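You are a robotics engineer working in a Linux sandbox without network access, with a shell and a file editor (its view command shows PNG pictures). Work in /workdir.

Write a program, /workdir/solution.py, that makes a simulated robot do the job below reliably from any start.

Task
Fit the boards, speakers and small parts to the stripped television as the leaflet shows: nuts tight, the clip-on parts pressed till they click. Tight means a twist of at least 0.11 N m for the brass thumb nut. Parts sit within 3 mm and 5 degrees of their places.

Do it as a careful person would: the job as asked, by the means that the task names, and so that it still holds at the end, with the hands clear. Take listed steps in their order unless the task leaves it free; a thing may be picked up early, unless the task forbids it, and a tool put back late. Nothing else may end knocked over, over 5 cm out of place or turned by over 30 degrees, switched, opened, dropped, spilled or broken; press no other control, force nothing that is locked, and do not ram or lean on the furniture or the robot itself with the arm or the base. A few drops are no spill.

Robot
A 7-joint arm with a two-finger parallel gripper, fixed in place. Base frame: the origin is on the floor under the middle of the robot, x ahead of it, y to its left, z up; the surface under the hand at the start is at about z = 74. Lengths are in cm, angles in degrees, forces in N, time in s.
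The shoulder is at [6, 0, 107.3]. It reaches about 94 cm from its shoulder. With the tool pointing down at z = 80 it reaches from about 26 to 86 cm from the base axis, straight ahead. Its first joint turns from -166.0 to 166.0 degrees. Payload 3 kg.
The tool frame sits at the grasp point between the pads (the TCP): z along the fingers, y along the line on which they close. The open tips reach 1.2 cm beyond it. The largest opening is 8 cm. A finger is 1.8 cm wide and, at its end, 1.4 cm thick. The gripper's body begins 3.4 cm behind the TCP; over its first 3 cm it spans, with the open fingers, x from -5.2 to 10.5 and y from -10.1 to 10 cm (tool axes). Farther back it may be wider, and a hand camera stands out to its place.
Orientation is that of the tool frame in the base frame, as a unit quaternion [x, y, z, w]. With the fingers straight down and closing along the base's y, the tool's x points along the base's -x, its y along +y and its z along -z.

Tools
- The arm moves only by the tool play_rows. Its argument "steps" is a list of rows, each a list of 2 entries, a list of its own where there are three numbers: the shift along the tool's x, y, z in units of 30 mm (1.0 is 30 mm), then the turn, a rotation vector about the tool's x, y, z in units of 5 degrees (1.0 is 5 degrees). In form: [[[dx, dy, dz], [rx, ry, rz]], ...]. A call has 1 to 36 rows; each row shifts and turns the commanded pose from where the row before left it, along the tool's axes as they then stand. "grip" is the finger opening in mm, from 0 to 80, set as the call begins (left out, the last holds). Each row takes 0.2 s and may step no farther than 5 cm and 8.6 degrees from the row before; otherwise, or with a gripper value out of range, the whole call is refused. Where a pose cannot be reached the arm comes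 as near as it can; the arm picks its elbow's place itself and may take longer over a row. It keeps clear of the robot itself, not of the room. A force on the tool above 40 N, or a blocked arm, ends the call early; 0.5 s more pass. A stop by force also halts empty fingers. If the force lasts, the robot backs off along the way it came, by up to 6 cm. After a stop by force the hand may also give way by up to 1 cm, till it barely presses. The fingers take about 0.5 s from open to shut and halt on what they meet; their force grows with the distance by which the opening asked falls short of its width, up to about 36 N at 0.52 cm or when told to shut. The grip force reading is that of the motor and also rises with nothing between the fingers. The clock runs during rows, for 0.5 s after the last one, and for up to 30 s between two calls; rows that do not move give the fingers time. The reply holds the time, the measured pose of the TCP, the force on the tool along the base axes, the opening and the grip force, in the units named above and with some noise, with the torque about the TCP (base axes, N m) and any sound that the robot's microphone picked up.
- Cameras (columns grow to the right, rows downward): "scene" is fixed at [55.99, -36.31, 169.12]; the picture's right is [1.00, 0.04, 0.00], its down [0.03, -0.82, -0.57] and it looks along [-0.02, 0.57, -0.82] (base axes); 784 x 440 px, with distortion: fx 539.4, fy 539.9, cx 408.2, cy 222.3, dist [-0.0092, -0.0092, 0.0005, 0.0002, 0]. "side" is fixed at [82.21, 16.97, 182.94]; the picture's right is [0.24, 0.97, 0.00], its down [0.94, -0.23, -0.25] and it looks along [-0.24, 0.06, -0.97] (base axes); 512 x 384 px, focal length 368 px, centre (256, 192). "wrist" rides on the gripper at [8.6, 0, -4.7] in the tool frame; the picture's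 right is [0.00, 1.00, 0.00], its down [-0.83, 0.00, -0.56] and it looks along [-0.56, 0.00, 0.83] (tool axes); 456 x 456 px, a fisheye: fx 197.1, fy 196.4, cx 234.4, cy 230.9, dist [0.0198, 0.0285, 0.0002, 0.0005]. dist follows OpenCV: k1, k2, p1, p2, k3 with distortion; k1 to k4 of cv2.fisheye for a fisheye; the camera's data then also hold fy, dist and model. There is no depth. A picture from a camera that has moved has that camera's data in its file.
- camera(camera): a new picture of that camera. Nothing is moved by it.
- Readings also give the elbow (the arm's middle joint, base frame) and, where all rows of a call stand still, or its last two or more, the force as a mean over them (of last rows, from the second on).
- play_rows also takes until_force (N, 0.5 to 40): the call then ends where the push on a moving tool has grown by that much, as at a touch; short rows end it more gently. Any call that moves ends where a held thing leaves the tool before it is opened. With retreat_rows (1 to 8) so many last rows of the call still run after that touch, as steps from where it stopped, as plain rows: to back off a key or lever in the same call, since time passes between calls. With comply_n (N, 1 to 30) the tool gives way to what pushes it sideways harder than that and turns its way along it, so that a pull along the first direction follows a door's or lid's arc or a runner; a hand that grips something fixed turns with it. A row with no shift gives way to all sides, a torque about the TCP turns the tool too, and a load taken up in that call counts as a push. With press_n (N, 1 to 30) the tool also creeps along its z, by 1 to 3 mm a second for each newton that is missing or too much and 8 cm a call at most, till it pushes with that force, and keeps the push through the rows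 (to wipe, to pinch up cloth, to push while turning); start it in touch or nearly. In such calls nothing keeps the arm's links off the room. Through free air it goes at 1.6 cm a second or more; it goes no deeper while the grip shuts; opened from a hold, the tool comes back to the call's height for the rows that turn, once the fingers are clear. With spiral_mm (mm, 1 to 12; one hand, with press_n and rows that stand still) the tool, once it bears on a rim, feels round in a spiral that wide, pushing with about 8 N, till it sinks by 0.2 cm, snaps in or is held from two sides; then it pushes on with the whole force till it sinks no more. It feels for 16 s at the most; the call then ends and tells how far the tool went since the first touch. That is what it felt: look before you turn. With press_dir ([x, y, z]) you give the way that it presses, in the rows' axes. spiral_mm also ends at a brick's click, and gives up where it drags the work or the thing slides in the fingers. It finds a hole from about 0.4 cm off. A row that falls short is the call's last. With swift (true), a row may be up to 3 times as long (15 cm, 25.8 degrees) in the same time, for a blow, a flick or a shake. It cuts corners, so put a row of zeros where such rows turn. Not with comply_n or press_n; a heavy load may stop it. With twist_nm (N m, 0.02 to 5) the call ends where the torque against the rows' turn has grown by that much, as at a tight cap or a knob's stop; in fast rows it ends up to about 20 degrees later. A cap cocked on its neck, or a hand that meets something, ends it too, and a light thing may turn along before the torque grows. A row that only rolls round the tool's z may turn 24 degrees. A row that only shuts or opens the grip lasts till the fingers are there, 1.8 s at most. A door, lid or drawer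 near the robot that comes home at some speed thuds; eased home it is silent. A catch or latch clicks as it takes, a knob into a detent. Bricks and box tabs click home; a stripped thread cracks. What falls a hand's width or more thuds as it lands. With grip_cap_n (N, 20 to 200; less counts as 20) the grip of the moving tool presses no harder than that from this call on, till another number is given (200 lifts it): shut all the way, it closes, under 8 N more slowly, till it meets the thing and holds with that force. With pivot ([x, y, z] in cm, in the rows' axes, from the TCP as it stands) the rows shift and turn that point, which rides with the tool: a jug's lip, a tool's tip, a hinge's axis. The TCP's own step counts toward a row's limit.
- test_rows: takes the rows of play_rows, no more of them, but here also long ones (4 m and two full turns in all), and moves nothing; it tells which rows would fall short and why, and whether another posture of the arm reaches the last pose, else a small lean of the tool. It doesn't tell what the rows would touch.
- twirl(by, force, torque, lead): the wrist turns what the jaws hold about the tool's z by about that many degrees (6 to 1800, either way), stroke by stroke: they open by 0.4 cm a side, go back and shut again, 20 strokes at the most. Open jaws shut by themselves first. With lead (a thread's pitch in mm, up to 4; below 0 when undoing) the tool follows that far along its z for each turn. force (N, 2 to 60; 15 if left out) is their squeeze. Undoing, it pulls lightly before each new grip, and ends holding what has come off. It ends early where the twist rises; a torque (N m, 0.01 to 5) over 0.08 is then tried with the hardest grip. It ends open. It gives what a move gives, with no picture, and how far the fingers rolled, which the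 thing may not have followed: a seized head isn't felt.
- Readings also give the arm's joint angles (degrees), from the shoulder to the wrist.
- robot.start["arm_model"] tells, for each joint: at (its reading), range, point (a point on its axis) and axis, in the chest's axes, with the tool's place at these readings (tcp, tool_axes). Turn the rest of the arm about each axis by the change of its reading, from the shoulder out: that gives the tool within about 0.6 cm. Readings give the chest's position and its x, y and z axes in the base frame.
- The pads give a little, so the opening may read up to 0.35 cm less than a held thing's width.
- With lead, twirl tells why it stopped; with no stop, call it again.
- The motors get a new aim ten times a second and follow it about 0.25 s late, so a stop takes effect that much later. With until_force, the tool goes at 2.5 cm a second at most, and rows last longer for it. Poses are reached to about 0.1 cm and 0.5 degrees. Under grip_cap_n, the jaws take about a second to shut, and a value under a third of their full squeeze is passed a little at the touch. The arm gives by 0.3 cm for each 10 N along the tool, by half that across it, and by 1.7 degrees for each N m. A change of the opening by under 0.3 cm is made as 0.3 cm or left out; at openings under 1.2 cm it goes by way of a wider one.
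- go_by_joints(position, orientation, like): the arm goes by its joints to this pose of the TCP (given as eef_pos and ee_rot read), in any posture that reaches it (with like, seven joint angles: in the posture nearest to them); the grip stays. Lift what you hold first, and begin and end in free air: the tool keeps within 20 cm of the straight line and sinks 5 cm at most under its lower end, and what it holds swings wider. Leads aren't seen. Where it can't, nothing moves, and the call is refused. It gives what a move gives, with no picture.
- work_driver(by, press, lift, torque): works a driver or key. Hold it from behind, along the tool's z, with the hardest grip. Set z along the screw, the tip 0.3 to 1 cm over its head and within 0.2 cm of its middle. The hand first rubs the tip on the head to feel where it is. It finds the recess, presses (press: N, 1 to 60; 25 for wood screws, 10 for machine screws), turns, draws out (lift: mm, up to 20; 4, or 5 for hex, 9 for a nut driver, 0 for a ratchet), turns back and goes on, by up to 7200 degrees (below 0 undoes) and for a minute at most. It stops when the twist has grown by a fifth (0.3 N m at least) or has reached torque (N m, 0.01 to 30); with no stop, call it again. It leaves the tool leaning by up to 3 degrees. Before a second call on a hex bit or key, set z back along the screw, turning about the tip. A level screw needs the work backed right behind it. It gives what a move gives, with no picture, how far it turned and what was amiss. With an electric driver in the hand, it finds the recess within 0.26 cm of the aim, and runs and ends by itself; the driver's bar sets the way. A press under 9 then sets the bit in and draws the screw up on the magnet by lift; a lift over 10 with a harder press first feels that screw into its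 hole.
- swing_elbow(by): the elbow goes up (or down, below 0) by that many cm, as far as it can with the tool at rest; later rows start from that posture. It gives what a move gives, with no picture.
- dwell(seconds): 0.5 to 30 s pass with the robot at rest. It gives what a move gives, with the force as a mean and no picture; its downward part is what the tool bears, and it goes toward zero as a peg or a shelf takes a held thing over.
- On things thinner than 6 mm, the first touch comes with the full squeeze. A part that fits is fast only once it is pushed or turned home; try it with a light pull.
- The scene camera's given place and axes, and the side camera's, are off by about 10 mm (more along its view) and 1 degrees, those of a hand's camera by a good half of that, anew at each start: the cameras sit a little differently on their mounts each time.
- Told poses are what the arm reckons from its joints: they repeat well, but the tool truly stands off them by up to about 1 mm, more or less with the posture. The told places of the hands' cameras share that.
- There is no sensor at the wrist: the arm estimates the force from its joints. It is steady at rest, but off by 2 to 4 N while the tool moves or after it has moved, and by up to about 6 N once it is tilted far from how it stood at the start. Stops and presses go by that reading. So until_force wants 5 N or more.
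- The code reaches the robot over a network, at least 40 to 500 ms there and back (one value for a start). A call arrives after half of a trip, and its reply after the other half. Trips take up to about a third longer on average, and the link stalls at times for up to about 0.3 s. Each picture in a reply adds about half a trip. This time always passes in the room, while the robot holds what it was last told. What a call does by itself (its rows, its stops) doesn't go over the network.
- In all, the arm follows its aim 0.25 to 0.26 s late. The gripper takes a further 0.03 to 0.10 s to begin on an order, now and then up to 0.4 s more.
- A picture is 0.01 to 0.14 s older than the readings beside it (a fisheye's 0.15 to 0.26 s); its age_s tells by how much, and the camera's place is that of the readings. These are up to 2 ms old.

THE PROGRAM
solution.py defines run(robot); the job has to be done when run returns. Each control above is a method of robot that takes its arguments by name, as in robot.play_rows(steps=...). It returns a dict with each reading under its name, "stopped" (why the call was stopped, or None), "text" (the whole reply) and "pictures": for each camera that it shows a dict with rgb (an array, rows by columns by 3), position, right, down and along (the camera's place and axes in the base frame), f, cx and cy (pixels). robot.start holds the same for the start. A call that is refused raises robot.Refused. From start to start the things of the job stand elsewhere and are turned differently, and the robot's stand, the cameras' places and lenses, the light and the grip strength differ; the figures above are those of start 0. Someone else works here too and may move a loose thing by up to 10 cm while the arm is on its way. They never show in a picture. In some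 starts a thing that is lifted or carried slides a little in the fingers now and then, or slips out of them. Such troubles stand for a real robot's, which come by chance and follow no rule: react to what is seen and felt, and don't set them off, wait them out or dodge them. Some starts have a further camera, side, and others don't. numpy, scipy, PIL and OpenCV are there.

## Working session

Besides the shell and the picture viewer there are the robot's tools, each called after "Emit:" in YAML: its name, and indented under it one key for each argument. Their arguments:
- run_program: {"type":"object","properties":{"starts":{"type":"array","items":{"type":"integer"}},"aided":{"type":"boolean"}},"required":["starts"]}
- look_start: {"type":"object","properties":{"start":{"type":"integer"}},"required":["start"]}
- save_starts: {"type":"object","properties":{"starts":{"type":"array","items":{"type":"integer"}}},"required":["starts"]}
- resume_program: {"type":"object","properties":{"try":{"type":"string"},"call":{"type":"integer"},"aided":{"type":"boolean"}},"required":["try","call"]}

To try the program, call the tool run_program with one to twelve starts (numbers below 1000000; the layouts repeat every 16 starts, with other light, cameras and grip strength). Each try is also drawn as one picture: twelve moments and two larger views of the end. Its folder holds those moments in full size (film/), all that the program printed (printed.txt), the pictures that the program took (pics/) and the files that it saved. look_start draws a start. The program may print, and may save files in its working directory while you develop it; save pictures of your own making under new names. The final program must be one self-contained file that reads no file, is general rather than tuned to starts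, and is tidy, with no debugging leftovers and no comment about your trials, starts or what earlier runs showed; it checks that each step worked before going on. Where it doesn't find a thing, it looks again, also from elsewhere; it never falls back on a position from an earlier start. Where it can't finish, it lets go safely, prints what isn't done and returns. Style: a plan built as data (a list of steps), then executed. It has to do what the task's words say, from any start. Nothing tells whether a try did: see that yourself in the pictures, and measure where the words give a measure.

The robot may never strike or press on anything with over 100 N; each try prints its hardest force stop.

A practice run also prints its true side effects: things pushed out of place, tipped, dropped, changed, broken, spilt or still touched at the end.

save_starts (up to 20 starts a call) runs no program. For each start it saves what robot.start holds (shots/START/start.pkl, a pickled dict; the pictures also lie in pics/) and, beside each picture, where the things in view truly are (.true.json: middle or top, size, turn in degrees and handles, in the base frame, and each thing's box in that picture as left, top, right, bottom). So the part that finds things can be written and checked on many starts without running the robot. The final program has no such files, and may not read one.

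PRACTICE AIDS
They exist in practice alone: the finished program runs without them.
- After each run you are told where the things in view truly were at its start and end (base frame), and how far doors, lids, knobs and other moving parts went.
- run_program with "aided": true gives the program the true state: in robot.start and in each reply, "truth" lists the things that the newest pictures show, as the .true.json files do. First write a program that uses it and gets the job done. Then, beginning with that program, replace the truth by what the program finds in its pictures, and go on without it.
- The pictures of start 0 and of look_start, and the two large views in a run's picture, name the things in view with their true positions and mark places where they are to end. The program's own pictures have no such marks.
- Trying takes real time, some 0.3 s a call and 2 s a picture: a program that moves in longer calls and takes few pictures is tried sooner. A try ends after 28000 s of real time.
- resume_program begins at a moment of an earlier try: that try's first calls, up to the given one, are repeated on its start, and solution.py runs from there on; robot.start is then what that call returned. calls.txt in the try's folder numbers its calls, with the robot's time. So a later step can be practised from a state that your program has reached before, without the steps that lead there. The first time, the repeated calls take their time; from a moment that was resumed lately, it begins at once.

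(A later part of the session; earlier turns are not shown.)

```bash
cd /workdir/dev; cat m8_handle.py m9_fit.py x_rec.py
```

```text
# ---------------------------------------------------------------- taking parts up and putting them down

STANDOFF = 3   # from here the hand comes at a part along its fingers
TOUCH = 6      # the least force that tells of a touch
EMPTY = 0.15   # an opening under this holds nothing
SEEN = 0.2     # the share of its edges that a part shows at the least where it is


class Handler(Finder):
    """Takes parts, puts them down and turns them upright."""

    def __init__(self, robot):
        super().__init__(robot)
        self.way = self.width = None   # by which the held part was taken, and the opening then

    def feel(self):
        if self.held and self.arm.opening < EMPTY:
            raise Trouble(f"the {self.held.kind.name} slipped out of the fingers")

    def check_hold(self):
        """The pads sink in more when a part slides toward their tips; out of a deep grip that is too far to go on."""
        self.feel()
        pinch = self.way.grip.pinch
        depth = TIP - apply(self.in_hand, pinch.mid + pinch.face)[:, 2].min()
        log("hold", round(depth, 2), round(self.width - self.arm.opening, 2))  #dev
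        if self.arm.opening < self.width - 0.025 and depth > 1.1:
            self.in_hand = raised(self.in_hand, depth - 0.6)
            raise Trouble(f"the {self.held.kind.name} has slid down between the fingers")

    def move(self, goal, **options):
        """A short straight move; whether it got there."""
        arrived = self.arm.go(goal, **options)
        self.feel()
        return arrived

    def creep(self, goal):
        """Come down to a pose in short moves, each of which steers out what the joints' friction has left."""
        for left in (0.6, 0.3, 0):
            self.move(raised(goal, left))

    def pick(self, part, way):
        """Take a part with the grip of a way and lift it; False, with the hand drawn back, if it is fast."""
        arm, kind, grip = self.arm, part.kind, way.grip
        self.travel(way.start @ grip.G @ pose(-STANDOFF * Z), grip=round(10 * grip.opening, 1))
        spread = np.array([0.05, 0.05, 0.03, 0.3, 0.3, 1])
        seen = fit([arm.look()], kind.solid, way.start, self.world.scene(part), spread, about=pose(part.centre))
        log("pick", desc(way), f"share {seen.share:.2f} moved", (apply(seen.T, kind.solid.centre) - part.centre).round(2))  #dev
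        if seen.share < 0.12:
            raise Trouble(f"the {kind.name} is no longer where it was")
        goal, back = seen.T @ grip.G, arm.tool
        for left in (1.8, 0.7, 0):
            if not arm.go(goal @ pose(-left * Z), step=0.3, until_force=TOUCH + 2) and gap(arm.tool, goal)[0] > 0.25:
                log("blocked", gap(arm.tool, goal)[0], arm.force)  #dev
                arm.go(back)
                part.failures.append(goal)
                raise Trouble(f"the fingers met something on their way to the {kind.name}")
        arm.grip(0)
        log("shut", arm.opening, "for", round(grip.pinch.width, 2), six(inverse(goal) @ arm.tool), arm.reply["finger_force"])  #dev
        if not max(grip.pinch.width - 0.3, EMPTY) < arm.opening < grip.pinch.width + 0.15:
            arm.grip(grip.opening)
            arm.go(back)
            part.failures.append(goal)
            raise Trouble(f"the fingers did not shut on the {kind.name} as meant")
        off = inverse(arm.tool) @ goal
        self.in_hand = pose(off[:3, 3] * (1, 0, 1)) @ inverse(grip.G)
        self.held, self.way, self.width, taken = part, way, arm.opening, arm.tool
        if not self.move(raised(taken, 2.5), step=0.5, until_force=2 * TOUCH) and gap(arm.tool, taken)[0] < 1.5:
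            log("stuck", gap(arm.tool, taken)[0], said(arm))  #dev
            self.move(taken)
            self.let_go()
            return False
        self.check_hold()
        return True

    def see_held(self, view):
        """Correct the held part's pose in the hand: it may have slid along the fingers or swung between them."""
        self.check_hold()
        part, scene = self.held, self.world.scene(self.held)
        spread, fits = np.array([0.03, 0.04, 0.06, 0.4, 1.2, 0.4]), []
        for slide, swung in itertools.product((0, 0.2, -0.2, 0.45, -0.45), (0, 5, -5, 11, -11)):
            T = view.tool @ pose(slide * Z, turn(Y, swung)) @ self.in_hand
            seen = fit([view], part.kind.solid, T, scene, spread, (3, 2), about=view.tool)
            fits.append((seen.share * (1 - 0.25 * abs(slide)) / (1.5 if swung else 1), seen))
        best = max(fits, key=lambda pair: pair[0])[1]
        log("held", f"{fits[0][1].share:.2f}>{best.share:.2f}", six(inverse(view.tool) @ best.T @ inverse(self.in_hand)), err(part.kind, best.T))  #dev
        if best.share > SEEN:
            self.in_hand = inverse(view.tool) @ best.T
        part.T = view.tool @ self.in_hand

    def let_go(self):
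        """Open the fingers and draw them back."""
        arm, part = self.arm, self.held
        part.T, self.held = arm.tool @ self.in_hand, None
        arm.grip(self.way.grip.opening)
        log("open", arm.force, arm.sounds)  #dev
        arm.go(arm.tool @ pose(-STANDOFF * Z), step=0.8)

    def set_down(self, T):
        """Put the held part down in a pose on the bench."""
        goal = T @ inverse(self.in_hand)
        self.travel(raised(goal, 1.3), rest=2)
        self.move(raised(goal, -1.5), step=0.15, until_force=TOUCH)
        log("set down", round(self.arm.tool[2, 3] - goal[2, 3], 2), self.arm.force)  #dev
        self.let_go()

    def topple(self, part, path, opening):
        """Push a lying part over onto its foot."""
        self.travel(raised(path[0], STANDOFF), rest=2, grip=round(10 * opening, 1))
        if self.move(path[0], step=0.3, until_force=TOUCH + 2):
            self.arm.play([row for A, B in zip(path, path[1:]) for row in self.arm.rows([B], 0.5, 8, start=A)])
            part.T = shifted(part.T, (path[-1] - path[1])[:3, 3] * (1, 1, 0))
        log("toppled", said(self.arm))  #dev
        self.move(raised(self.arm.tool, STANDOFF))

    def push(self, part):
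        """Push a part that cannot be taken to where it can; whether there was a way to."""
        arm, plan = self.arm, Planner(self.world, self.arm.linkage, part).to_push()
        if plan:
            start, shift = plan
            self.travel(raised(start, 2), rest=2, grip=0)
            if self.move(start, step=0.2, until_force=TOUCH + 2):
                self.move(shifted(start, shift), step=0.4, until_force=2 * TOUCH)
                part.T = shifted(part.T, (arm.tool - start)[:3, 3] * (1, 1, 0))
            else:
                part.failures.append(start)
            log("pushed", (self.world.frame[:3, :3].T @ shift).round(1), round(angle(start[:3, 2], -Z)), (arm.tool[:3, 3] - start[:3, 3] - shift).round(1), said(arm))  #dev
            self.move(raised(arm.tool, STANDOFF))
        return bool(plan)

    def regain(self):
        """After a mishap: lift the hand, and put back what it still holds or note where that fell."""
        arm, part = self.arm, self.held
        if part and arm.opening < EMPTY:
            part.T, self.held = arm.tool @ self.in_hand, None
            skin = apply(part.T, part.kind.skin)
            part.T = raised(part.T, (self.world.floor(skin) - skin[:, 2]).max())
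        arm.go(raised(arm.tool, 2))
        if self.held:
            try:
                self.set_down(self.way.start)
            except Trouble:
                if arm.opening > EMPTY:
                    arm.go(raised(arm.tool, -12), step=0.4, until_force=TOUCH)
                self.let_go()

    def shift(self, part, way):
        if not self.pick(part, way):
            raise Trouble(f"the {part.kind.name} does not come up")
        self.set_down(way.goal)

    def bring_on(self, part, near):
        """Turn a part more upright or put it out in the open; whether there was a way to."""
        planner = Planner(self.world, self.arm.linkage, part)
        way, nudge = planner.to_bench(near), planner.to_topple()
        if nudge and not (way and turns_left(way.goal) < turns_left(way.start) - 0.3):
            self.topple(part, *nudge)
        elif way:
            self.shift(part, way)
        return bool(way or nudge)

    def make_room(self, part, room):
        """Take away the nearest loose part that lies within some room round a part; whether there was one."""
        def away(other):
            return other.kind.solid.distance(apply(inverse(other.T), [part.centre]))[0] - part.kind.solid.radius

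        others = [p for p in self.world.parts if p is not part and p.T is not None and not p.fitted and away(p) < room]
        for other in sorted((p for p in others if p.kind is not SOCKET_PLATE), key=away):
            self.locate(other)
            if away(other) > room or self.bring_on(other, self.world.frame[:3, 3]):
                part.failures.clear()
                return True
        return False
# ---------------------------------------------------------------- fitting parts

PUSHES = (12, 18, 24, 30)   # the forces with which a clip is tried in turn
GIVE = 0.03                 # by which the arm yields for each newton
PITCH, THREAD = 0.07, 0.4   # of a nut's thread, and how far the nut goes down it
TWISTS = (0.18, 0.18, 0.18, 0.18, 0.16, 0.14)   # N m, asked for in turn; the last ones are for a weak grip
NUT_GRIP = 2.05             # the TCP's height over a nut's foot at which the circling fingers pass over the board's parts


class Fitter(Handler):
    """Fits parts to the chassis."""

    def seat_of(self, step):
        return self.world.chassis @ pose(step.place)

    def hover(self, step, axes):
        """Bring the held part over its seat, turned by `axes` on it, and look.

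        Gives the tool's pose with the part seated, and the height over that at which the part would meet a rim.
        """
        for _ in range(2):
            goal = self.seat_of(step) @ pose(axes=axes)
            rim = -min(self.world.relief(self.held).clearance(apply(goal, step.kind.skin)), 0)
            view = self.look_from(raised(goal, rim + 1.3) @ inverse(self.in_hand))
            self.see_held(view)
            if self.keep_up([view]):
                return self.seat_of(step) @ pose(axes=axes) @ inverse(self.in_hand), rim
        raise Trouble(f"the chassis does not show past the {step.kind.name}")

    def lower(self, goal, rim, doubt, search):
        """Lower the held part and feel round while it stands higher than `doubt`; gives its height over its seat."""
        arm = self.arm
        self.creep(raised(goal, rim + 0.3))
        log("over", (arm.tool[:3, 3] - goal[:3, 3]).round(2), round(rim, 2))  #dev
        self.move(raised(goal, -0.6), step=0.12, until_force=TOUCH)
        log("down", (arm.tool[:3, 3] - goal[:3, 3]).round(2), said(arm))  #dev
        before, height = math.inf, arm.tool[2, 3] - goal[2, 3]
        while doubt < height < before - 0.2 and not arm.clicked:
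            arm.press(9, spiral_mm=search)
            self.feel()
            log("spiral", (arm.tool[:3, 3] - goal[:3, 3]).round(2), said(arm))  #dev
            before, height = height, arm.tool[2, 3] - goal[2, 3]
        return height

    def ease(self):
        """Take the push off the tool."""
        self.move(raised(self.arm.tool, GIVE * max(self.arm.force[2] - 3, 0)))

    def push_home(self, step):
        """Press ever harder till a clip clicks; a part without one is just pressed down."""
        arm = self.arm
        for force in PUSHES if step.hold == CLIP else PUSHES[:1]:
            if not arm.clicked:
                arm.press(force)
                log("press", force, arm.tool[:3, 3].round(2), said(arm))  #dev
        if step.hold == CLIP and not arm.clicked:
            arm.go(raised(arm.tool, -6 * GIVE), step=0.06, rest=3)
            log("press on", arm.tool[:3, 3].round(2), said(arm))  #dev
        self.ease()

    def start_thread(self, goal):
        """Turn a nut that sits on its stud by most of a turn; whether it then holds against a light pull."""
        arm = self.arm
        arm.roll(90, pace=12, press_n=TOUCH, pivot=self.in_hand[:3, 3].tolist())
        log("turned", (apply(arm.tool, self.in_hand[:3, 3]) - apply(goal, self.in_hand[:3, 3])).round(2), said(arm))  #dev
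        self.ease()
        turned = arm.tool
        self.move(raised(turned, 0.9), step=0.1, until_force=TOUCH + 1)
        holds = arm.tool[2, 3] - turned[2, 3] < 0.65
        log("pulled", round(arm.tool[2, 3] - turned[2, 3], 2), said(arm))  #dev
        if holds:
            self.move(turned)
        return holds

    def seat(self, step, way):
        """Put the held part in its place, and press or screw it on; whether it clicked or came tight."""
        arm = self.arm
        axes = self.world.chassis[:3, :3].T @ way.goal[:3, :3]
        if step.hold == SCREW:
            axes = turn(Z, 335 - arm.split(way.goal @ way.grip.G)[6]) @ axes
        for search, doubt in ((3, 0.23), (4, 0.1), (6, 0.1)):
            arm.sounds.clear()
            goal, rim = self.hover(step, axes)
            if step.hold == SCREW:
                if self.lower(goal, rim, doubt + 0.24, search) < THREAD + 0.3 and self.start_thread(goal):
                    self.let_go()
                    return self.tighten(step, THREAD - 0.05)
            elif self.lower(goal, rim, doubt, search) < max(0.33, rim / 3) or arm.clicked:
                self.push_home(step)
                self.let_go()
                return arm.clicked
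            self.move(raised(arm.tool, rim + 1.3 + goal[2, 3] - arm.tool[2, 3]), step=0.4)
        raise Trouble(f"the {step.kind.name} does not go into its place")

    def thumb(self, step, part):
        """Press a part that sits in its place home with the shut fingers."""
        arm, solid = self.arm, part.kind.solid
        top = apply(part.T, Z * solid.top(np.zeros(3))) + TIP * Z
        goal = min((pose(top, downward(heading(part.T[:3, 0]) + yaw)) for yaw in (0, 90, 180, 270)), key=arm.linkage.strain)
        self.travel(raised(goal, 1.5), rest=2, grip=0)
        self.creep(raised(goal, 0.4))
        self.move(raised(goal, -1), step=0.12, until_force=TOUCH)
        self.push_home(step)
        self.move(raised(arm.tool, STANDOFF), step=0.8)

    def tighten(self, step, height):
        """Twirl a nut that stands at some height on its stud till it is tight, then try it with the hardest grip.

        Gives whether the twist rose to that of a tight nut.
        """
        arm, tight = self.arm, False
        for twist_asked in TWISTS:
            place = self.seat_of(step)[:3, 3] + (height + NUT_GRIP) * Z
            goal = pose(place, downward(heading(place - arm.shoulder) + 280))
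            self.travel(raised(goal, 1.5), rest=2, grip=26)
            self.creep(goal)
            stroke = dict(by=180, force=60) if tight else dict(by=1080, force=15 if height else 60)
            reply = arm.read(arm.robot.twirl(lead=10 * PITCH, torque=twist_asked, **stroke))
            log("twirl", (arm.tool[:3, 3] - goal[:3, 3]).round(2), round(height, 2), reply["joint angles"][6], said(arm))  #dev
            height = max(height - PITCH * abs(reply.get("fingers rolled", 0)) / 360, 0)
            self.world.follow_chassis([arm.look()])
            self.move(raised(arm.tool, STANDOFF), step=0.8)
            arm.roll(-100, pace=20)
            rose = "torque" in (reply["stopped"] or "")
            if reply["stopped"] and (tight or not rose):
                break
            tight = tight or rose
        return tight

    def measure(self, step, part):
        """Look at a seat from two sides; gives how the part stands off it, or None if it is not in there."""
        kind, left = part.kind, inverse(self.seat_of(step)) @ part.T
        twin = min(kind.twins(np.eye(4)), key=lambda T: gap(T, left)[1])
        part.T, part.fitted = self.seat_of(step) @ twin, True
        views = self.look_at(part, 2)
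        self.keep_up(views)
        seat, spread = self.seat_of(step), np.array([0.15] * 3 + [3] * 3)
        guesses = [twin, raised(twin, 0.35), left] + [pose(axes=turn(Z, 180))] * (kind.folds == 1)
        seen = max((fit(views, kind.solid, seat @ T, self.world.scene(part), spread, (5, 3, 2)) for T in guesses),
                   key=lambda f: f.share)
        off = inverse(seat) @ seen.T @ inverse(twin)
        log("check", f"{seen.share:.2f}/{seen.trace:.2f}", six(off), err(part.kind, seen.T), self.arm.sounds)  #dev
        there = np.linalg.norm(off[:2, 3]) < 0.25 and off[2, 3] < THREAD + 0.1 and kind.apart(seen.T, seat)[1] < 8
        if max(seen.share, 0.65 * seen.trace) > SEEN and there:
            return off
        part.T = seen.T if seen.share > SEEN else seat @ left
        return None

    def secure(self, step, part, fast):
        """See that a part that was left in its place is there and fast, and finish it if it is not fast yet."""
        for tries_left in (2, 1, 0):
            off = self.measure(step, part)
            if off is None:
                break
            down = off[2, 3] < 0.17 and angle(off[:3, 2], Z) < (2 if part.kind.folds else 5)
            if {CLIP: fast, SCREW: fast and down, REST_ON: down}[step.hold]:
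                return
            if tries_left and step.hold == SCREW:
                fast = self.tighten(step, max(off[2, 3], 0))
            elif tries_left:
                self.thumb(step, part)
                fast = self.arm.clicked
        part.fitted = False
        raise Trouble(f"the {part.kind.name} does not sit fast in its place")

    def advance(self, step, doubt):
        """Do the next thing that a step needs: fit a part, or get one ready for that. Whether the step is done."""
        seat = self.seat_of(step)

        def effort(part):
            return math.inf if part.T is None else 3 * turns_left(part.T) + np.linalg.norm(part.centre - seat[:3, 3]) / 50

        for part in sorted((p for p in self.world.parts if p.kind is step.kind and not p.fitted), key=effort):
            self.locate(part, doubt)
            if part.failures and self.make_room(part, 3):
                return False
            way = Planner(self.world, self.arm.linkage, part).to_seat(seat, 5 if step.hold == SCREW else 25)
            if way:
                fast = self.seat(step, way) if self.pick(part, way) else step.hold == CLIP
                self.secure(step, part, fast)
                return True
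            if self.bring_on(part, seat[:3, 3]) or self.make_room(part, 6) or self.push(part):
                return False
        raise Trouble(f"there is no way to take the {step.kind.name}")

    def carry_out(self, step):
        """Work at a step till it is done, beginning afresh after a mishap."""
        troubles = []
        for _ in range(16):
            try:
                if self.advance(step, 0.15 * max(len(troubles) - 1, 0)):
                    return
            except Exception as trouble:
                log("trouble", trouble if isinstance(trouble, Trouble) else traceback.format_exc(), self.arm.opening)  #dev
                troubles.append(str(trouble))
                self.regain()
                if len(troubles) == 8:
                    break
        raise Trouble(troubles[-1] if troubles else f"the {step.kind.name} could not be turned upright")

    def prepare(self, kinds):
        """Learn where the chassis and the parts are, looking a second time if the first does not tell."""
        try:
            views = self.get_bearings()
        except Trouble:
            self.arm.mount = np.zeros(9)
            self.arm.go(raised(self.arm.tool, max(self.home[2, 3] - self.arm.tool[2, 3], 0)), self.home, rest=REST, grip=80)
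            views = self.get_bearings()
        self.take_stock(kinds, views + self.survey())

    def withdraw(self):
        """Put down what the hand holds, and take the hand up and away from the work."""
        if self.held:
            self.regain()
        if self.world:
            self.look_over(self.world.frame, 0, -14, 26)


# ---------------------------------------------------------------- the plan

REST_ON, CLIP, SCREW = "rests", "clicks", "is screwed tight"
Step = collections.namedtuple("Step", "kind place hold")   # the place is in the chassis's frame
PLAN = [
    *(Step(SPACER, (x, y, 0), REST_ON) for x, y in STUDS),
    Step(MAIN_BOARD, (10, 1.4, 1.2), REST_ON),
    *(Step(NUT, (x, y, 1.36), SCREW) for x, y in STUDS),
    Step(SOCKET_PLATE, (18.6, 1.4, 0), CLIP),
    Step(HEAT_SINK, (9.2, 2.2, 1.47), CLIP),
    Step(INLET, (-17, -5.5, 0), CLIP),
    Step(SUPPLY_BOARD, (-12.8, 2.2, 0.92), CLIP),
    Step(TIMING_BOARD, (-2, 5.2, 0.4), REST_ON),
    Step(SHIELD, (-2, 5.2, 0), CLIP),
    Step(SPEAKER, (-12, -10.4, 0), CLIP),
    Step(SPEAKER, (12, -10.4, 0), CLIP),
    Step(SADDLE, (-7, -5.8, 0), CLIP),
    Step(SADDLE, (-0.5, -4, 0), CLIP),
    Step(KEY_BLOCK, (0, -10.6, 0), CLIP),
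]


def run(robot):
    robot = Recorder(robot)  #dev
    fitter, left = Fitter(robot), list(PLAN)
    robot.S = fitter  #dev
    try:
        fitter.prepare([step.kind for step in PLAN])
        while left:
            robot.tag = len(PLAN) - len(left); robot.save(); log("==", robot.tag, left[0].kind.name, round(time.time() - robot.t0))  #dev
            fitter.carry_out(left[0])
            left.pop(0)
        print("All parts are fitted.")
    except Exception as trouble:
        log("FAIL", trouble if isinstance(trouble, Trouble) else traceback.format_exc())  #dev
        print(f"Stopped: {trouble}. Not fitted: {', '.join(step.kind.name for step in left)}.")
    try:
        fitter.withdraw()
    except Exception as trouble:
        print(f"The hand could not be taken clear: {trouble}.")
    robot.save()  #dev
import pickle, time, traceback, re
np.set_printoptions(precision=2,suppress=True,linewidth=200)
REC=None
class Recorder:
    "development only: keeps picture data and truth"
    def __init__(s,robot):
        global REC; REC=s
        s.r=robot; s.start=robot.start; s.Refused=robot.Refused; s.pics=[]; s.truth=[]; s.tag=''; s.last=robot.start; s.times={}; s.n=0; s.t0=time.time(); s.states=[]; s.S=None; s.replies=[]
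    def __getattr__(s,name):
        f=getattr(s.r,name)
        def call(**kw):
            t=time.time(); s.n+=1; d=f(**kw); a=s.times.setdefault(name,[0,0]); a[0]+=1; a[1]+=time.time()-t
            if isinstance(d,str): return d
            if 'eef_pos' in d: s.last=d; s.replies.append((s.n,name,{k:v for k,v in kw.items() if k!='steps'},len(kw.get('steps',())),d['text']))
            if name=='camera':
                p={k:v for k,v in d['pictures'][kw['camera']].items() if k!='rgb'}; s.truth=d.get('truth') or []; S=s.S
                st=S and S.world and dict(parts=[(q.kind.name,q.T,q.fitted) for q in S.world.parts],frame=S.world.chassis,held=S.held and S.world.parts.index(S.held),in_hand=S.in_hand)
                s.pics.append(dict(n=s.n,tag=s.tag,pic=p,pos=s.last['eef_pos'],rot=s.last['ee_rot'],w=s.last['gripper_width'],t=s.last['t'],truth=d.get('truth'),state=st))
            return d
        return call
    def save(s):
        S=s.S; W=S.world
        pickle.dump(dict(pics=s.pics,replies=s.replies,TV=W.frame,mount=S.arm.mount,leaf=W.fixed[2][1],parts=[(q.kind.name,q.T,q.fitted) for q in W.parts]),open('log.pkl','wb'))
class Abort(BaseException): pass
BUGS=[]
def log(*a):
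    with open('dev.txt','a') as f: print(f"{REC.n:4d} {REC.last['t']:5.0f}",*a,file=f)
    if any('Traceback' in str(x) for x in a):
        BUGS.append(1)
        if len(BUGS)==3: raise Abort
def six(D): return np.r_[D[:3,3].round(2),Rotation.from_matrix(D[:3,:3]).as_rotvec(degrees=True).round(1)]
def said(arm):
    r=arm.reply; std={'stopped','text','t','eef_pos','ee_rot','contact_force','moment','gripper_width','finger_force','joint angles','elbow','chest position','chest axes','pictures','truth'}
    return f"F{arm.force.round(0)} w{arm.opening} {r['stopped'] or ''} {({k:v for k,v in r.items() if k not in std} or '')}"
def desc(way):
    g=way.grip; A=way.start@g.G
    return f"ax{'XYZ'[g.pinch.axis.argmax()]} o{g.opening:.1f} G{g.G[:3,3].round(1)} sl{angle(g.G[:3,2],-Z):.0f} tilt{angle(A[:3,2],-Z):.0f} c{way.cost:.2f}"
def err(kind,T):
    c=apply(T,kind.solid.centre); key={'thumb nut':'nut','cable saddle':'saddle','key block':'key','socket plate':'plate'}.get(kind.name,kind.name)
    tr=[t for t in REC.truth if key in t['name']]
    if not tr: return f"t{angle(T[:3,2],Z):.0f}"
    t=min(tr,key=lambda t:np.linalg.norm(c-t['centre'])); return f"t{angle(T[:3,2],Z):.0f}/{t['tilt']} e{(c-t['centre']).round(1)}"
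```

```bash
cd /workdir/dev; cat lg.py jq.py c_q.py c_d.py e16.py; ls /workdir; ls /workdir/runs 2>/dev/null | tail -20; cat t.py | head -60
```

```text
"lg.py run [from step [to step]] : compact dev log"
import sys,re,glob
for d in sorted(glob.glob('/workdir/runs/'+sys.argv[1])):
    s=open(d+'/dev.txt').read()
    s=re.sub(r'\n(eef_pos|ee_rot|contact_force|mean force|moment|gripper_width|finger_force|joint angles|elbow|chest \w+):.*','',s)
    s=re.sub(r'\n(fingers rolled|strokes|stopped|sound\w*)',r' \1',s)
    s=re.sub(r'"joints allow[^\]]*\],? ?','',s); s=re.sub(r"'stopped in row \d+': (\"[^\"]*\"|'[^']*'),? ?",'',s); s=re.sub(r"'mean force': \[[^\]]*\],? ?",'',s)
    s=s.replace(": the force on the tool changed by as much as was asked; the commanded pose now lies on the row's line, as far along as the tool got",'').replace('stopped in row','stop').replace('{}','').replace('the twist at the wrist rose to the torque asked for','TORQUE')
    s=s.replace(': it sank and bears again, or is held from two sides; the commanded pose is now the measured one',' SANK').replace("'the tool went since the first touch':",'went').replace("{'spiral_mm': 3}",'sp'); s=re.sub(r"'stops so far': '[^']*',? ?",'',s).replace('{}','')
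    s=re.sub(r': the (twist|torque)[^{(\n]*',' TW ',s)
    s=re.sub(r' +',' ',s).replace('[ ','[').replace(' ]',']').replace('-0. ','0 ').replace('0. ','0 ').replace(' 0.',' .').replace('-0.','-.').replace('[0.','[.')
    a=int(sys.argv[2]) if len(sys.argv)>2 else 0; b=int(sys.argv[3]) if len(sys.argv)>3 else 99; k=-1; pat=sys.argv[4] if len(sys.argv)>4 else ''
    print('#',d.split('/')[-1])
    for l in s.splitlines():
        m=re.match(r' ?\d+ \d+ == (\d+)',l)
        if m: k=int(m[1])
        if a<=k<=b and (m or re.search(pat,l)): print(l.strip()[:300])
"jq.py run from-to [name]: joints per reply"
import pickle,re,sys
D=pickle.load(open(f'/workdir/runs/{sys.argv[1]}/log.pkl','rb')); lo,hi=map(int,sys.argv[2].split('-'))
for n,name,kw,k,t in D['replies']:
    if lo<=n<=hi and (len(sys.argv)<4 or re.search(sys.argv[3],name)):
        g=lambda key:(re.search('^'+key+r'[^:]*: (.*)',t,re.M) or [0,''])[1]
        r=lambda s:[round(x) for x in eval(s)]
        print(n,name[:5],k,r(g('eef_pos')),'q',r(g('joint angles')),'el',round(eval(g('elbow'))[2]),g('stopped')[:110],g('heard'))
exec(open('/workdir/dev/t.py').read())
np.set_printoptions(precision=2,suppress=True)
R=Run('024_start29'); L=Linkage(pickle.load(open("/workdir/shots/13/start.pkl",'rb')))
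for bare in (0,1):
  W=R.world(716); p=[p for p in W.parts if p.kind is SADDLE][0]
  p.T=R.world(721).parts[W.parts.index(p)].T; p.T=shifted(p.T,-W.frame[:3,:3]@np.array([1,3.9,0]))
  if bare: W.parts=[q for q in W.parts if not q.fitted]
  P=Planner(W,L,p); outward = heading(p.centre - L.shoulder); t=time.time()
  w=P.to_bench(W.frame[:3,3]); print('bare',bare,'to_bench',w and w.cost)
  for yaw in (255,270,300,330):
    shift=W.frame[:3,:3]@turn(Z,yaw)@X*4; F=[]
    for lean,aside in [(0,0)]+list(itertools.product((12,24,36),range(-90,91,45))):
        for roll in range(90,361,15):
            a=turn(turn(Z,outward+aside)@Y,-lean)@downward(outward+roll)
            for s in (0,-.8,.8):
                c=P.behind(a,shift,s)[0]
                if c<9: F.append((round(c,1),lean,aside,roll,s))
    print(yaw,len(F),sorted(F)[:8],round(time.time()-t))
  for tw in (-20,-10,-4,4,10,20):
    m=pose(p.centre); q=Part(p.kind,m@pose(axes=turn(Z,tw))@inverse(m)@p.T); W.parts[W.parts.index(p)]=q
    w=Planner(W,L,q).to_floor(tippings(q)); print('twist',tw,w and round(w.cost,2)); W.parts[W.parts.index(q)]=p
exec(open('/workdir/dev/t.py').read())
np.set_printoptions(precision=2,suppress=True)
for run,n,kind in (('020_start0',728,SADDLE),('020_start5',762,SADDLE),('020_start5',545,SUPPLY_BOARD)):
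    R=Run(run); W=R.world(n); L=Linkage(pickle.load(open(f"/workdir/shots/{int(run.split('start')[1])%16}/start.pkl",'rb'))); tool=R.view(n).tool
    p=min([p for p in W.parts if p.kind is kind and not p.fitted and p.T is not None],key=lambda p:np.linalg.norm(p.centre-tool[:3,3]))
    P=Planner(W,L,p); t=time.time(); w=P.to_bench(W.frame[:3,3]); print(run,kind.name,w and (w.cost,w.grip.G[:3,3],angle((w.start@w.grip.G)[:3,2],-Z)),round(time.time()-t))
    d=P.to_push(); print('  drag',d and (W.frame[:3,:3].T@d[1],angle(d[0][:3,2],-Z),P.strain(d[0])),round(time.time()-t))
    if d: p.T=shifted(p.T,d[1]); w=Planner(W,L,p).to_bench(W.frame[:3,3]); print('  then',w and (w.cost,angle((w.start@w.grip.G)[:3,2],-Z)))
def run(robot):
    R=Recorder(robot); S=R.S=Fitter(R)
    V=S.get_bearings()+S.survey(); S.enter([s.kind for s in PLAN],V); W=S.world; F=inverse(W.frame); R.tag=0
    def far(kind): return max((p for p in W.parts if p.kind is kind and p.T is not None),key=lambda p:np.linalg.norm((p.centre-S.arm.shoulder)[:2]))
    try:
        if np.linalg.norm((W.frame[:3,3]-S.arm.shoulder)[:2])<57:
            for p in sorted((p for p in W.parts if p.T is not None),key=lambda p:np.linalg.norm((p.centre-S.arm.shoulder)[:2]))[:4]:
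                S.locate(p); log('joints',S.arm.reply['joint angles'])
        for kind in (SADDLE,INLET,NUT):
            p=far(kind); S.locate(p); a=apply(F,p.centre); ok=S.push(p); b=apply(F,p.centre); S.locate(p); log('RESULT',kind.name,ok,a,b,apply(F,p.centre))
    except Exception: log(traceback.format_exc())
    R.save()
dev
pics
runs
shots
solution.py
start0
v
023_start13
023_start14
023_start15
023_start4
023_start5
023_start7
023_start8
023_start9
024_start12
024_start15
024_start16
024_start18
024_start19
024_start22
024_start25
024_start26
024_start28
024_start29
024_start30
024_start31
import sys,glob,pickle,time
src=''.join(open(f).read() for f in sorted(glob.glob('/workdir/dev/m[0-9]*_*.py')))
exec(compile(src,'/workdir/v/all.py','exec')); open('/workdir/v/all.py','w').write(src)
from PIL import Image
np.set_printoptions(precision=3,suppress=True,linewidth=170)
def gam(I,g=.6): return (255*(np.clip(I,0,255)/255.)**g).astype(np.uint8)
def grid(I,n,fn='/workdir/v/a.png'):
    I=list(I)
    while len(I)%n: I.append(np.zeros_like(I[0]))
    Image.fromarray(np.vstack([np.hstack(I[i:i+n]) for i in range(0,len(I),n)])).save(fn)
def load(path,mount=None):
    D=pickle.load(open(path,'rb')); V=[]
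    for p in D['pics']:
        v=View(p['pic'],pose(p['pos'],Rotation.from_quat(p['rot']).as_matrix()),p['w'],np.zeros(9) if mount is None else mount); v.tag=p['tag']; v.truth=p['truth']; v.t=p['t']; V.append(v)
    return D,V
def survey(s): return load(f'/workdir/runs/00{7 if s<8 else 8}_start{s}/log.pkl')
def truths(V):
    return list({(t['name'],tuple(t['centre'])):t for v in V for t in v.truth or []}.values())
def ortho(v,T,x0,x1,y0,y1,step):
    return cv2.remap(v.rgb,v.project(plane_grid(T,x0,x1,y0,y1,step)).astype(np.float32),None,cv2.INTER_CUBIC)[::-1].copy()
def load_old(path,mount=np.zeros(9)):
    V=[]
    for l in pickle.load(open(path,'rb')):
        v=View(l['pic'],pose(l['p'],l['R']),l['w'],mount); v.tag=l['tag']; V.append(v)
    return V
def rule(img,x0,y1,step,every=1):
    "draws a cm grid on an ortho picture"
    img=img.copy(); h,w=img.shape[:2]; ov=img.copy()
    for x in np.arange(math.ceil(x0),x0+w*step,every):
        c=int(round((x-x0)/step)); ov[:,c:c+1]=(0,255,255); cv2.putText(img,f'{x:g}',(c+2,12),0,.42,(255,255,0),1)
    for y in np.arange(math.floor(y1),y1-h*step,-every):
        r=int(round((y1-y)/step))-1; ov[r:r+1]=(0,255,255); cv2.putText(img,f'{y:g}',(2,r-2),0,.42,(255,255,0),1)
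    return cv2.addWeighted(img,.8,ov,.2,0)
def crop(v,P,half,n=300):
    z=unit(P-v.eye); x=np.cross(z,Z); x=unit(x) if np.linalg.norm(x)>.25 else unit(-v.T[:3,0]-z*(-v.T[:3,0]@z)); y=np.cross(z,x)
    g=np.linspace(-half,half,n); Q=P+g[None,:,None]*x+g[:,None,None]*y
    img=gam(cv2.remap(v.rgb,v.project(Q).astype(np.float32),None,cv2.INTER_CUBIC)); d=np.linalg.norm(P-v.eye)
    def to(W):
        r=W-v.eye; k=d/(r@z); return np.stack([(r@x)*k,(r@y)*k],-1)/half*(n-1)/2+(n-1)/2
    return img,to
def overlay(v,solid,T,P=None,half=None,n=300,others=(),col=(255,0,255)):
    P=apply(T,(solid.low+solid.high)/2) if P is None else P
    half=half or np.linalg.norm(solid.high-solid.low)/2*1.05
    img,to=crop(v,P,half,n); m=Marks(v,solid,T,list(others),2,spacing=1.5)
    for q in to(apply(T,m.points)): cv2.circle(img,(int(q[0]*16),int(q[1]*16)),9,col,-1,cv2.LINE_AA,4)
    return img
def fit_dims(solid,items,reach=2.0,tol=.5,sig=.15):
    "items: (view,T,others). refits the ends of each piece"
    n=len(solid.pieces); H=np.zeros((n,6,6)); Ms=[]
    for v,T,o in items:
        m=Marks(v,solid,T,o,reach)
        if not len(m.points): continue
        W=apply(T,m.points); G=np.stack([((v.project(W+.001*T[:3,a])-v.project(W))*m.across).sum(1)/.001 for a in range(3)],1)
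        t=(m.points-solid.mid[m.piece])/solid.half[m.piece]
        Ms.append((m.piece,np.hstack([G,G*t]),m.errors(T),m.weight))
    pc,J,e,w=(np.concatenate(a) for a in zip(*Ms)); out=[]
    for k,p in enumerate(solid.pieces):
        s=pc==k; B=np.eye(6)
        if p[2]>=0:
            a,b=[i+3 for i in range(3) if i!=p[2]]; B[b,a]=1; B=np.delete(B,b,1)
```

```bash
cd /workdir/dev; python lg.py 024_start12 11 11 | head -30; python lg.py 024_start28 11 11 | head -12
```

```text
# 024_start12
502 1584 == 11 mains inlet 2631
508 1598 identify mains inlet 1.39/0.66/0.14 t92/90 e[.1 0 .1]
510 1607 pick axX o4.0 G[0 1. 1.7] sl57 tilt35 c2.12 share .41 moved [.03 0 .01]
514 1614 shut 2.74 for 2.76 [-.01 -.02 0 0 -.2 .1] 33.9
515 1616 hold 1.27 .0
518 1624 trouble the arm did not get where it was sent (out of reach) 2.7
521 1633 set down .53 [-.3 -1.5 1.8]
522 1635 open [-.2 -1.2 .8] ['snap']
529 1651 identify mains inlet 1.43/0.66/0.15 t91/90 e[.1 0 .1]
531 1660 pick axX o4.0 G[0 1. 1.7] sl57 tilt34 c2.10 share .45 moved [.05 .03 .03]
535 1667 shut 2.74 for 2.76 [-.01 -.03 .04 .1 .1 .] 33.9
536 1669 hold 1.3 .0
539 1676 trouble the arm did not get where it was sent (out of reach) 2.74
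542 1686 set down .03 [-1.7 -1.1 1.2]
543 1687 open [-1.2 -1.4 .5] ['snap']
550 1703 identify mains inlet 1.33/0.64/0.09 t91/90 e[0 -.1 .1]
552 1712 pick axX o4.0 G[0 -1. 1.7] sl57 tilt34 c2.10 share .44 moved [.05 .02 -.]
556 1719 shut 2.74 for 2.76 [-.06 -.02 -.02 .5 -.1 .1] 34.3
557 1721 hold 1.24 .0
560 1728 trouble the arm did not get where it was sent (out of reach) 2.74
563 1738 set down -.07 [-1.1 -1.5 .9]
564 1740 open [-1.1 -.8 -.5] ['snap']
571 1755 identify mains inlet 1.31/0.62/0.10 t91/90 e[.1 0 .1]
573 1765 pick axX o4.0 G[0 1. 1.8] sl57 tilt34 c2.11 share .42 moved [.05 .01 .02]
577 1772 shut 2.74 for 2.76 [0 .01 .02 0 -.4 -.1] 34.2
578 1774 hold 1.23 .0
581 1781 trouble the arm did not get where it was sent (out of reach) 2.74
584 1791 set down .02 [-.9 -1.1 .5]
585 1792 open [-1. -.7 -.2] ['snap']
# 024_start28
504 1547 == 11 mains inlet 2538
510 1561 identify mains inlet 1.44/0.66/0.06 t91/90 e[0 0 .]
512 1571 pick axX o4.0 G[0 1. 1.7] sl57 tilt34 c2.05 share .48 moved [.02 .04 .02]
516 1577 shut 2.74 for 2.76 [.04 -.05 .02 -.1 0 -.] 42.0
517 1579 hold 1.3 .0
520 1587 trouble the arm did not get where it was sent (out of reach) 2.74
523 1597 set down .02 [-3.3 -2.5 3.5]
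524 1598 open [-3.4 -2.3 2.9] ['snap']
531 1614 identify mains inlet 1.43/0.68/0.10 t91/90 e[0 0 -.]
533 1623 pick axX o4.0 G[0 1. 1.7] sl57 tilt34 c2.07 share .45 moved [0 .05 -.]
537 1630 shut 2.74 for 2.76 [.07 .08 .03 -.3 .1 -.2] 42.1
```

```bash
cd /workdir/dev; python jq.py 024_start12 508-530; sed -n 60,140p t.py | cut -c1-220
```

```text
509 play_ 17 [15, 51, 79] q [63, 33, 5, 143, -33, -30, 0] el 129  
511 play_ 5 [15, 52, 78] q [63, 36, 5, 142, -33, -30, 0] el 128  
512 play_ 4 [15, 52, 77] q [64, 38, 5, 140, -32, -31, -1] el 127  
513 play_ 3 [15, 53, 77] q [65, 39, 5, 139, -31, -31, -1] el 127  
514 play_ 4 [15, 53, 77] q [65, 39, 5, 139, -31, -31, -1] el 127  
515 play_ 5 [15, 53, 79] q [62, 34, 6, 141, -33, -28, 0] el 129  
516 play_ 30 [13, 51, 81] q [116, 42, -11, 121, 102, -33, -177] el 126  
517 play_ 10 [13, 51, 81] q [116, 42, -11, 121, 102, -33, -177] el 126  
518 play_ 10 [13, 51, 81] q [116, 42, -11, 121, 102, -33, -177] el 126  
519 play_ 1 [13, 51, 81] q [116, 41, -11, 121, 102, -33, -177] el 126  
520 play_ 23 [15, 53, 78] q [35, 45, 44, 142, 18, -28, -56] el 126  
521 play_ 19 [15, 53, 77] q [36, 46, 43, 141, 17, -28, -56] el 125 the force on the tool changed by as much as was asked; the commanded pose now lies on the row's line, as far a 
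522 play_ 4 [15, 53, 77] q [36, 46, 43, 141, 17, -28, -56] el 125  
523 play_ 4 [15, 51, 80] q [32, 41, 46, 146, 17, -27, -55] el 127  
524 play_ 9 [14, 55, 81] q [88, 27, -6, 125, 7, 29, -34] el 132  
526 play_ 18 [15, 53, 80] q [57, 28, 21, 128, -23, 27, -164] el 132  
528 play_ 27 [15, 53, 80] q [112, 31, -29, 127, 32, 29, 68] el 131  
530 play_ 19 [15, 51, 79] q [33, 41, 44, 146, 16, -28, -54] el 127  
            a,b=[i+3 for i in range(3) if i!=p[2]]; B[b,a]=1; B=np.delete(B,b,1)
        Jk=J[s]@B; x=np.zeros(B.shape[1])
        for _ in range(8):
            r=e[s]+Jk@x; ww=w[s]/(1+(r/tol)**2)**2
            x=x-np.linalg.solve(Jk.T@(Jk*ww[:,None])+np.eye(len(x))/sig**2,Jk.T@(ww*r)+x/sig**2)
        x=B@x; mid=solid.mid[k]+x[:3]; half=np.maximum(solid.half[k]+x[3:],.005)
        out.append((p[0],np.array([mid-half,mid+half]),p[2]))
    return Solid(out)
def dump(solid):
    for k,p in enumerate(solid.pieces):
        m,h=solid.mid[k],solid.half[k]
        print(f"{k:2d} {p[0]:8s}{'BOX' if p[2]<0 else 'cyl'} c({m[0]:.2f},{m[1]:.2f}) s({2*h[0]:.2f},{2*h[1]:.2f}) z({m[2]-h[2]:.2f},{m[2]+h[2]:.2f})")
def calib_dev(V,solid,T,mount,reaches=(10,6,3,2),intr=1):
    sp=np.array([.6,.6,.6,.012,.012,.012,.004*intr+1e-6,1.5*intr+1e-4,1.5*intr+1e-4, 2,2,.5,.002,.002,.05]); x=np.r_[mount,np.zeros(6)]
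    for reach in reaches:
        for v in V: v.correct(x[:9])
        M=[Marks(v,solid,T@twist(x[9:]),[],reach,spacing=3) for v in V]
        def err(x):
            for v in V: v.correct(x[:9])
            Tx=T@twist(x[9:]); return np.concatenate([m.errors(Tx) for m in M])
        w=np.concatenate([m.weight for m in M]); x,cov=adjust(err,w,x,sp,reach/3)
    e=err(x); return x[:9],T@twist(x[9:]),np.median(abs(e[w>.5]))
def joint_fit(make,P,sets,reach,tol,sig=.15,msig=None,psig=None,spacing=2.5,verbose=False):
    """make(P)->Solid; P dict of shape numbers; sets: dicts V,T,mount[,x0,others,z]. One linearisation."""
    names=list(P); S=make(P); n=len(names)
    dS=[]
    for k in names:
        S2=make({**P,k:P[k]+.01}); dS.append(np.hstack([S2.mid-S.mid,S2.half-S.half])/.01)
    dS=np.array(dS).reshape(n,len(S.mid),6)
    msig=np.array([.6,.6,.6,.012,.012,.012,.004,1.5,1.5]) if msig is None else np.array(msig)
    psig=np.array([2,2,.5,.002,.002,.05]) if psig is None else np.array(psig)
    N=n+15*len(sets); Js=[];es=[];ws=[]
    for i,q in enumerate(sets):
        T=q['T']
        for v in q['V']:
            v.correct(q['mount']); m=Marks(v,S,T,q.get('others',[]),reach,spacing)
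            if not len(m.points): continue
            W=apply(T,m.points); p0=v.project(W); e=m.errors(T)
            G=np.stack([((v.project(W+.001*T[:3,a])-p0)*m.across).sum(1)/.001 for a in range(3)],1)
            t=(m.points-S.mid[m.piece])/S.half[m.piece]
            J=np.zeros((len(e),n+15)); J[:,:n]=np.einsum('ik,nik->in',np.hstack([G,G*t]),dS[:,m.piece])
            J[:,n:n+3]=G; J[:,n+3:n+6]=np.cross(m.points,G)
            for a in range(9):
                d=np.eye(9)[a]*1e-4; v.correct(q['mount']+d); J[:,n+6+a]=(m.errors(T)-e)/1e-4
            v.correct(q['mount']); Js.append((i,J,e,m.weight))
    sp=np.concatenate([[sig.get(k,sig['*']) if isinstance(sig,dict) else sig for k in names]]+[np.r_[q.get('psig',psig),msig] for q in sets])
    x0=np.concatenate([np.zeros(n)]+[np.r_[np.zeros(6),q['mount'] if msig[0]>.01 else np.zeros(9)] for q in sets]); x=np.zeros(N)
    for _ in range(7):
        H=np.diag(1/sp**2); g=(x+x0)/sp**2; R=[]
        for i,J,e,w in Js:
            ix=np.r_[:n,n+15*i:n+15*i+15]; r=e+J@x[ix]; ww=w/(1+(r/tol)**2)**2; R.append(r[w>.5])
            H[np.ix_(ix,ix)]+=J.T@(J*ww[:,None]); g[ix]+=J.T@(ww*r)
        x=x-np.linalg.solve(H,g)
    sd=np.sqrt(np.diag(np.linalg.inv(H)))
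    for i,q in enumerate(sets):
        y=x[n+15*i:n+15*i+15]; q['T']=q['T']@twist(y[:6]); q['mount']=q['mount']+y[6:]
        for v in q['V']: v.correct(q['mount'])
    P={k:P[k]+x[j] for j,k in enumerate(names)}
    if verbose: print('med',round(np.median(abs(np.concatenate(R))),3),' '.join(f'{k}={P[k]:.2f}'+('?' if sd[j]>.03 else '') for j,k in enumerate(names)))
    return P
def close0():
    P,Q=pickle.load(open('/workdir/v/tv2.pkl','rb')); return load_old('/workdir/runs/006_start0/log.pkl',Q[0][1]),Q[0][0]@pose((0,.26,0)),Q[0][1]
def seeing(V,P,n=4,rmax=205):
    return sorted([v for v in V if np.linalg.norm(v.project(P)-v.c)<rmax and v.project(P)[1]<330],key=lambda v:np.linalg.norm(v.eye-P))[:n]
def calibrated(s):
    TV,mount=pickle.load(open('/workdir/v/cal16.pkl','rb'))[s]; D,V=survey(s)
    for v in V: v.correct(mount)
    return TV,V
KN={'nylon spacer':SPACER,'brass thumb nut':NUT,'green main board':MAIN_BOARD,'blue timing board':TIMING_BOARD,'black heat sink':HEAT_SINK,'brown supply board':SUPPLY_BOARD,'tin shield':SHIELD,'small speaker':SPEAKER,'wh
def kind_of(name): return KN.get(name) or (SADDLE if 'saddle' in name else KEY_BLOCK if 'key' in name else SOCKET_PLATE if 'plate' in name else None)
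def colour_stats(items,fn=None):
    "items: (view,scene)"
    C={}
    for v,scene in items:
        e=Evidence(v,scene,SPACER); px=np.stack(np.meshgrid(np.arange(0,456,2),np.arange(0,456,2)),-1)
        d,s,n,th=cast_scene([(hand_in_view(v.opening),v.tool)]+scene,v.eye,v.rays(px.reshape(-1,2)+0.)); s=s.reshape(228,228); th=th.reshape(228,228); up=n[:,2].reshape(228,228)>.6
        ok=(cv2.erode(s.astype(np.float32),np.ones((3,3)))==cv2.dilate(s.astype(np.float32),np.ones((3,3))))&in_picture(v,px)&(d.reshape(228,228)<32)&(th>0)
        for k in np.unique(s[ok]):
            for t in np.unique(th[ok&(s==k)]):
                nm=next((q.name for q in ALLK if q.solid is scene[t-1][0]),'static')
                for u in (0,1):
```

Emit:
save_starts:
  starts: [100,101,102,103,104,105,106,107,108,109,110,111,112,113,114,115,116,117,118,119]

```text
shots/100: start.pkl, pics/000_scene.true.json, pics/000_wrist.true.json, pics/000_side.true.json
shots/101: start.pkl, pics/000_scene.true.json, pics/000_wrist.true.json, pics/000_side.true.json
shots/102: start.pkl, pics/000_scene.true.json, pics/000_wrist.true.json, pics/000_side.true.json
shots/103: start.pkl, pics/000_scene.true.json, pics/000_wrist.true.json, pics/000_side.true.json
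shots/104: start.pkl, pics/000_scene.true.json, pics/000_wrist.true.json, pics/000_side.true.json
shots/105: start.pkl, pics/000_scene.true.json, pics/000_wrist.true.json, pics/000_side.true.json
shots/106: start.pkl, pics/000_scene.true.json, pics/000_wrist.true.json, pics/000_side.true.json
shots/107: start.pkl, pics/000_scene.true.json, pics/000_wrist.true.json, pics/000_side.true.json
shots/108: start.pkl, pics/000_scene.true.json, pics/000_wrist.true.json, pics/000_side.true.json
shots/109: start.pkl, pics/000_scene.true.json, pics/000_wrist.true.json, pics/000_side.true.json
shots/110: start.pkl, pics/000_scene.true.json, pics/000_wrist.true.json, pics/000_side.true.json
shots/111: start.pkl, pics/000_scene.true.json, pics/000_wrist.true.json, pics/000_side.true.json
shots/112: start.pkl, pics/000_scene.true.json, pics/000_wrist.true.json, pics/000_side.true.json
shots/113: start.pkl, pics/000_scene.true.json, pics/000_wrist.true.json, pics/000_side.true.json
shots/114: start.pkl, pics/000_scene.true.json, pics/000_wrist.true.json, pics/000_side.true.json
shots/115: start.pkl, pics/000_scene.true.json, pics/000_wrist.true.json, pics/000_side.true.json
shots/116: start.pkl, pics/000_scene.true.json, pics/000_wrist.true.json, pics/000_side.true.json
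shots/117: start.pkl, pics/000_scene.true.json, pics/000_wrist.true.json, pics/000_side.true.json
shots/118: start.pkl, pics/000_scene.true.json, pics/000_wrist.true.json, pics/000_side.true.json
shots/119: start.pkl, pics/000_scene.true.json, pics/000_wrist.true.json, pics/000_side.true.json
```

```bash
cd /workdir/dev; cat c_st.py; cat c_sp.py; ls ../shots
```

```text
exec(open('/workdir/dev/t.py').read())
from multiprocessing import Pool
np.set_printoptions(precision=1,suppress=True)
for k in ALLK: k.aspects
def one(name):
    R=Run(name); ns=sorted(R.P); first=[n for n in ns if R.P[n]['state']][0]; V=[R.view(n) for n in ns if n>=first and R.P[n]['tag']=='']; V=V[:4]+V[-4:]
    F=Finder.__new__(Finder); F.world=W=World(R.D['TV']); W.fixed.append((LEAFLET.solid,R.D['leaf'])); F.within_reach=lambda p: np.linalg.norm(p[:2]-(6,0))<95
    F.enter([s.kind for s in PLAN],V); out=[]; Fi=inverse(W.frame); tr=truths(V)
    for p in W.parts:
        if p.T is None: out.append(p.kind.name+' none'); continue
        ts=[t for t in tr if kind_of(t['name']) is p.kind]
        if p.kind is SOCKET_PLATE: e=np.linalg.norm((apply(Fi,p.centre)-(41.6,-12,0))[:2])
        elif p.kind in (SADDLE,KEY_BLOCK): continue
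        else: e=min([np.linalg.norm(p.centre-t['centre']) for t in ts]+[99])
        if e>1: out.append(f"{p.kind.name} {apply(Fi,p.centre)} e{e:.1f}")
    return f"{name} "+' | '.join(out)
if __name__=='__main__':
    with Pool(2) as p:
        for r in p.imap(one,[d.split('/')[-1] for d in sorted(glob.glob('/workdir/runs/020*')+glob.glob('/workdir/runs/019*')) if not d.endswith('020_start9')]): print(r,flush=True)
exec(open('/workdir/dev/t.py').read())
from multiprocessing import Pool
import re
def stat(V,T,scene):
    sp=np.array([0.15]*3+[3]*3); f=max((fit(V,SPACER.solid,G,scene,sp,(5,3,2)) for G in (T,raised(T,.35))),key=lambda f:f.share)
    g=fit(V,SPACER.solid,T,scene,np.array([.05]*3+[1]*3),(3,2))
    M=[Marks(v,SPACER.solid,g.T,scene,2) for v in V]; w=np.concatenate([m.weight for m in M]); e=np.concatenate([m.errors(g.T) for m in M]); hit=np.exp(-(e/.8)**2)
    return f.share,g.share,(np.minimum(w*4,1)@hit)/(len(w)+10)
def one(name):
    R=Run(name); out=[]; k=-1; done=set()
    for l in open(R.path+'/dev.txt'):
        m=re.match(r' *\d+ +\d+ == (\d+)',l)
        if m: k=int(m[1])
        m=re.match(r' *(\d+) +\d+ check',l)
        if m and k<4 and k not in done:
            done.add(k); n=int(m[1]); ns=[q for q in sorted(R.P) if q<=n][-2:]; V=[R.view(q) for q in ns]; W=R.world(n); scene=W.fixed
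            for j,(x,y) in enumerate(STUDS):
                T=W.chassis@pose((x,y,0))
                if j>=k: out.append((j==k,*stat(V,T,scene)))
    return out
if __name__=='__main__':
    with Pool(2) as p: A=np.array(sum(p.map(one,[d.split('/')[-1] for d in sorted(glob.glob('/workdir/runs/020*')+glob.glob('/workdir/runs/019*')) if not d.endswith('020_start9')]),[]))
    for c in (1,2,3): print('present',np.sort(A[A[:,0]==1,c])[:6].round(2),'absent',np.sort(A[A[:,0]==0,c])[-6:].round(2),np.median(A[A[:,0]==0,c]).round(2))
0
1
10
100
101
102
103
104
105
106
107
108
109
11
110
111
112
113
114
115
116
117
118
119
12
13
14
15
2
3
4
5
6
7
8
9
```

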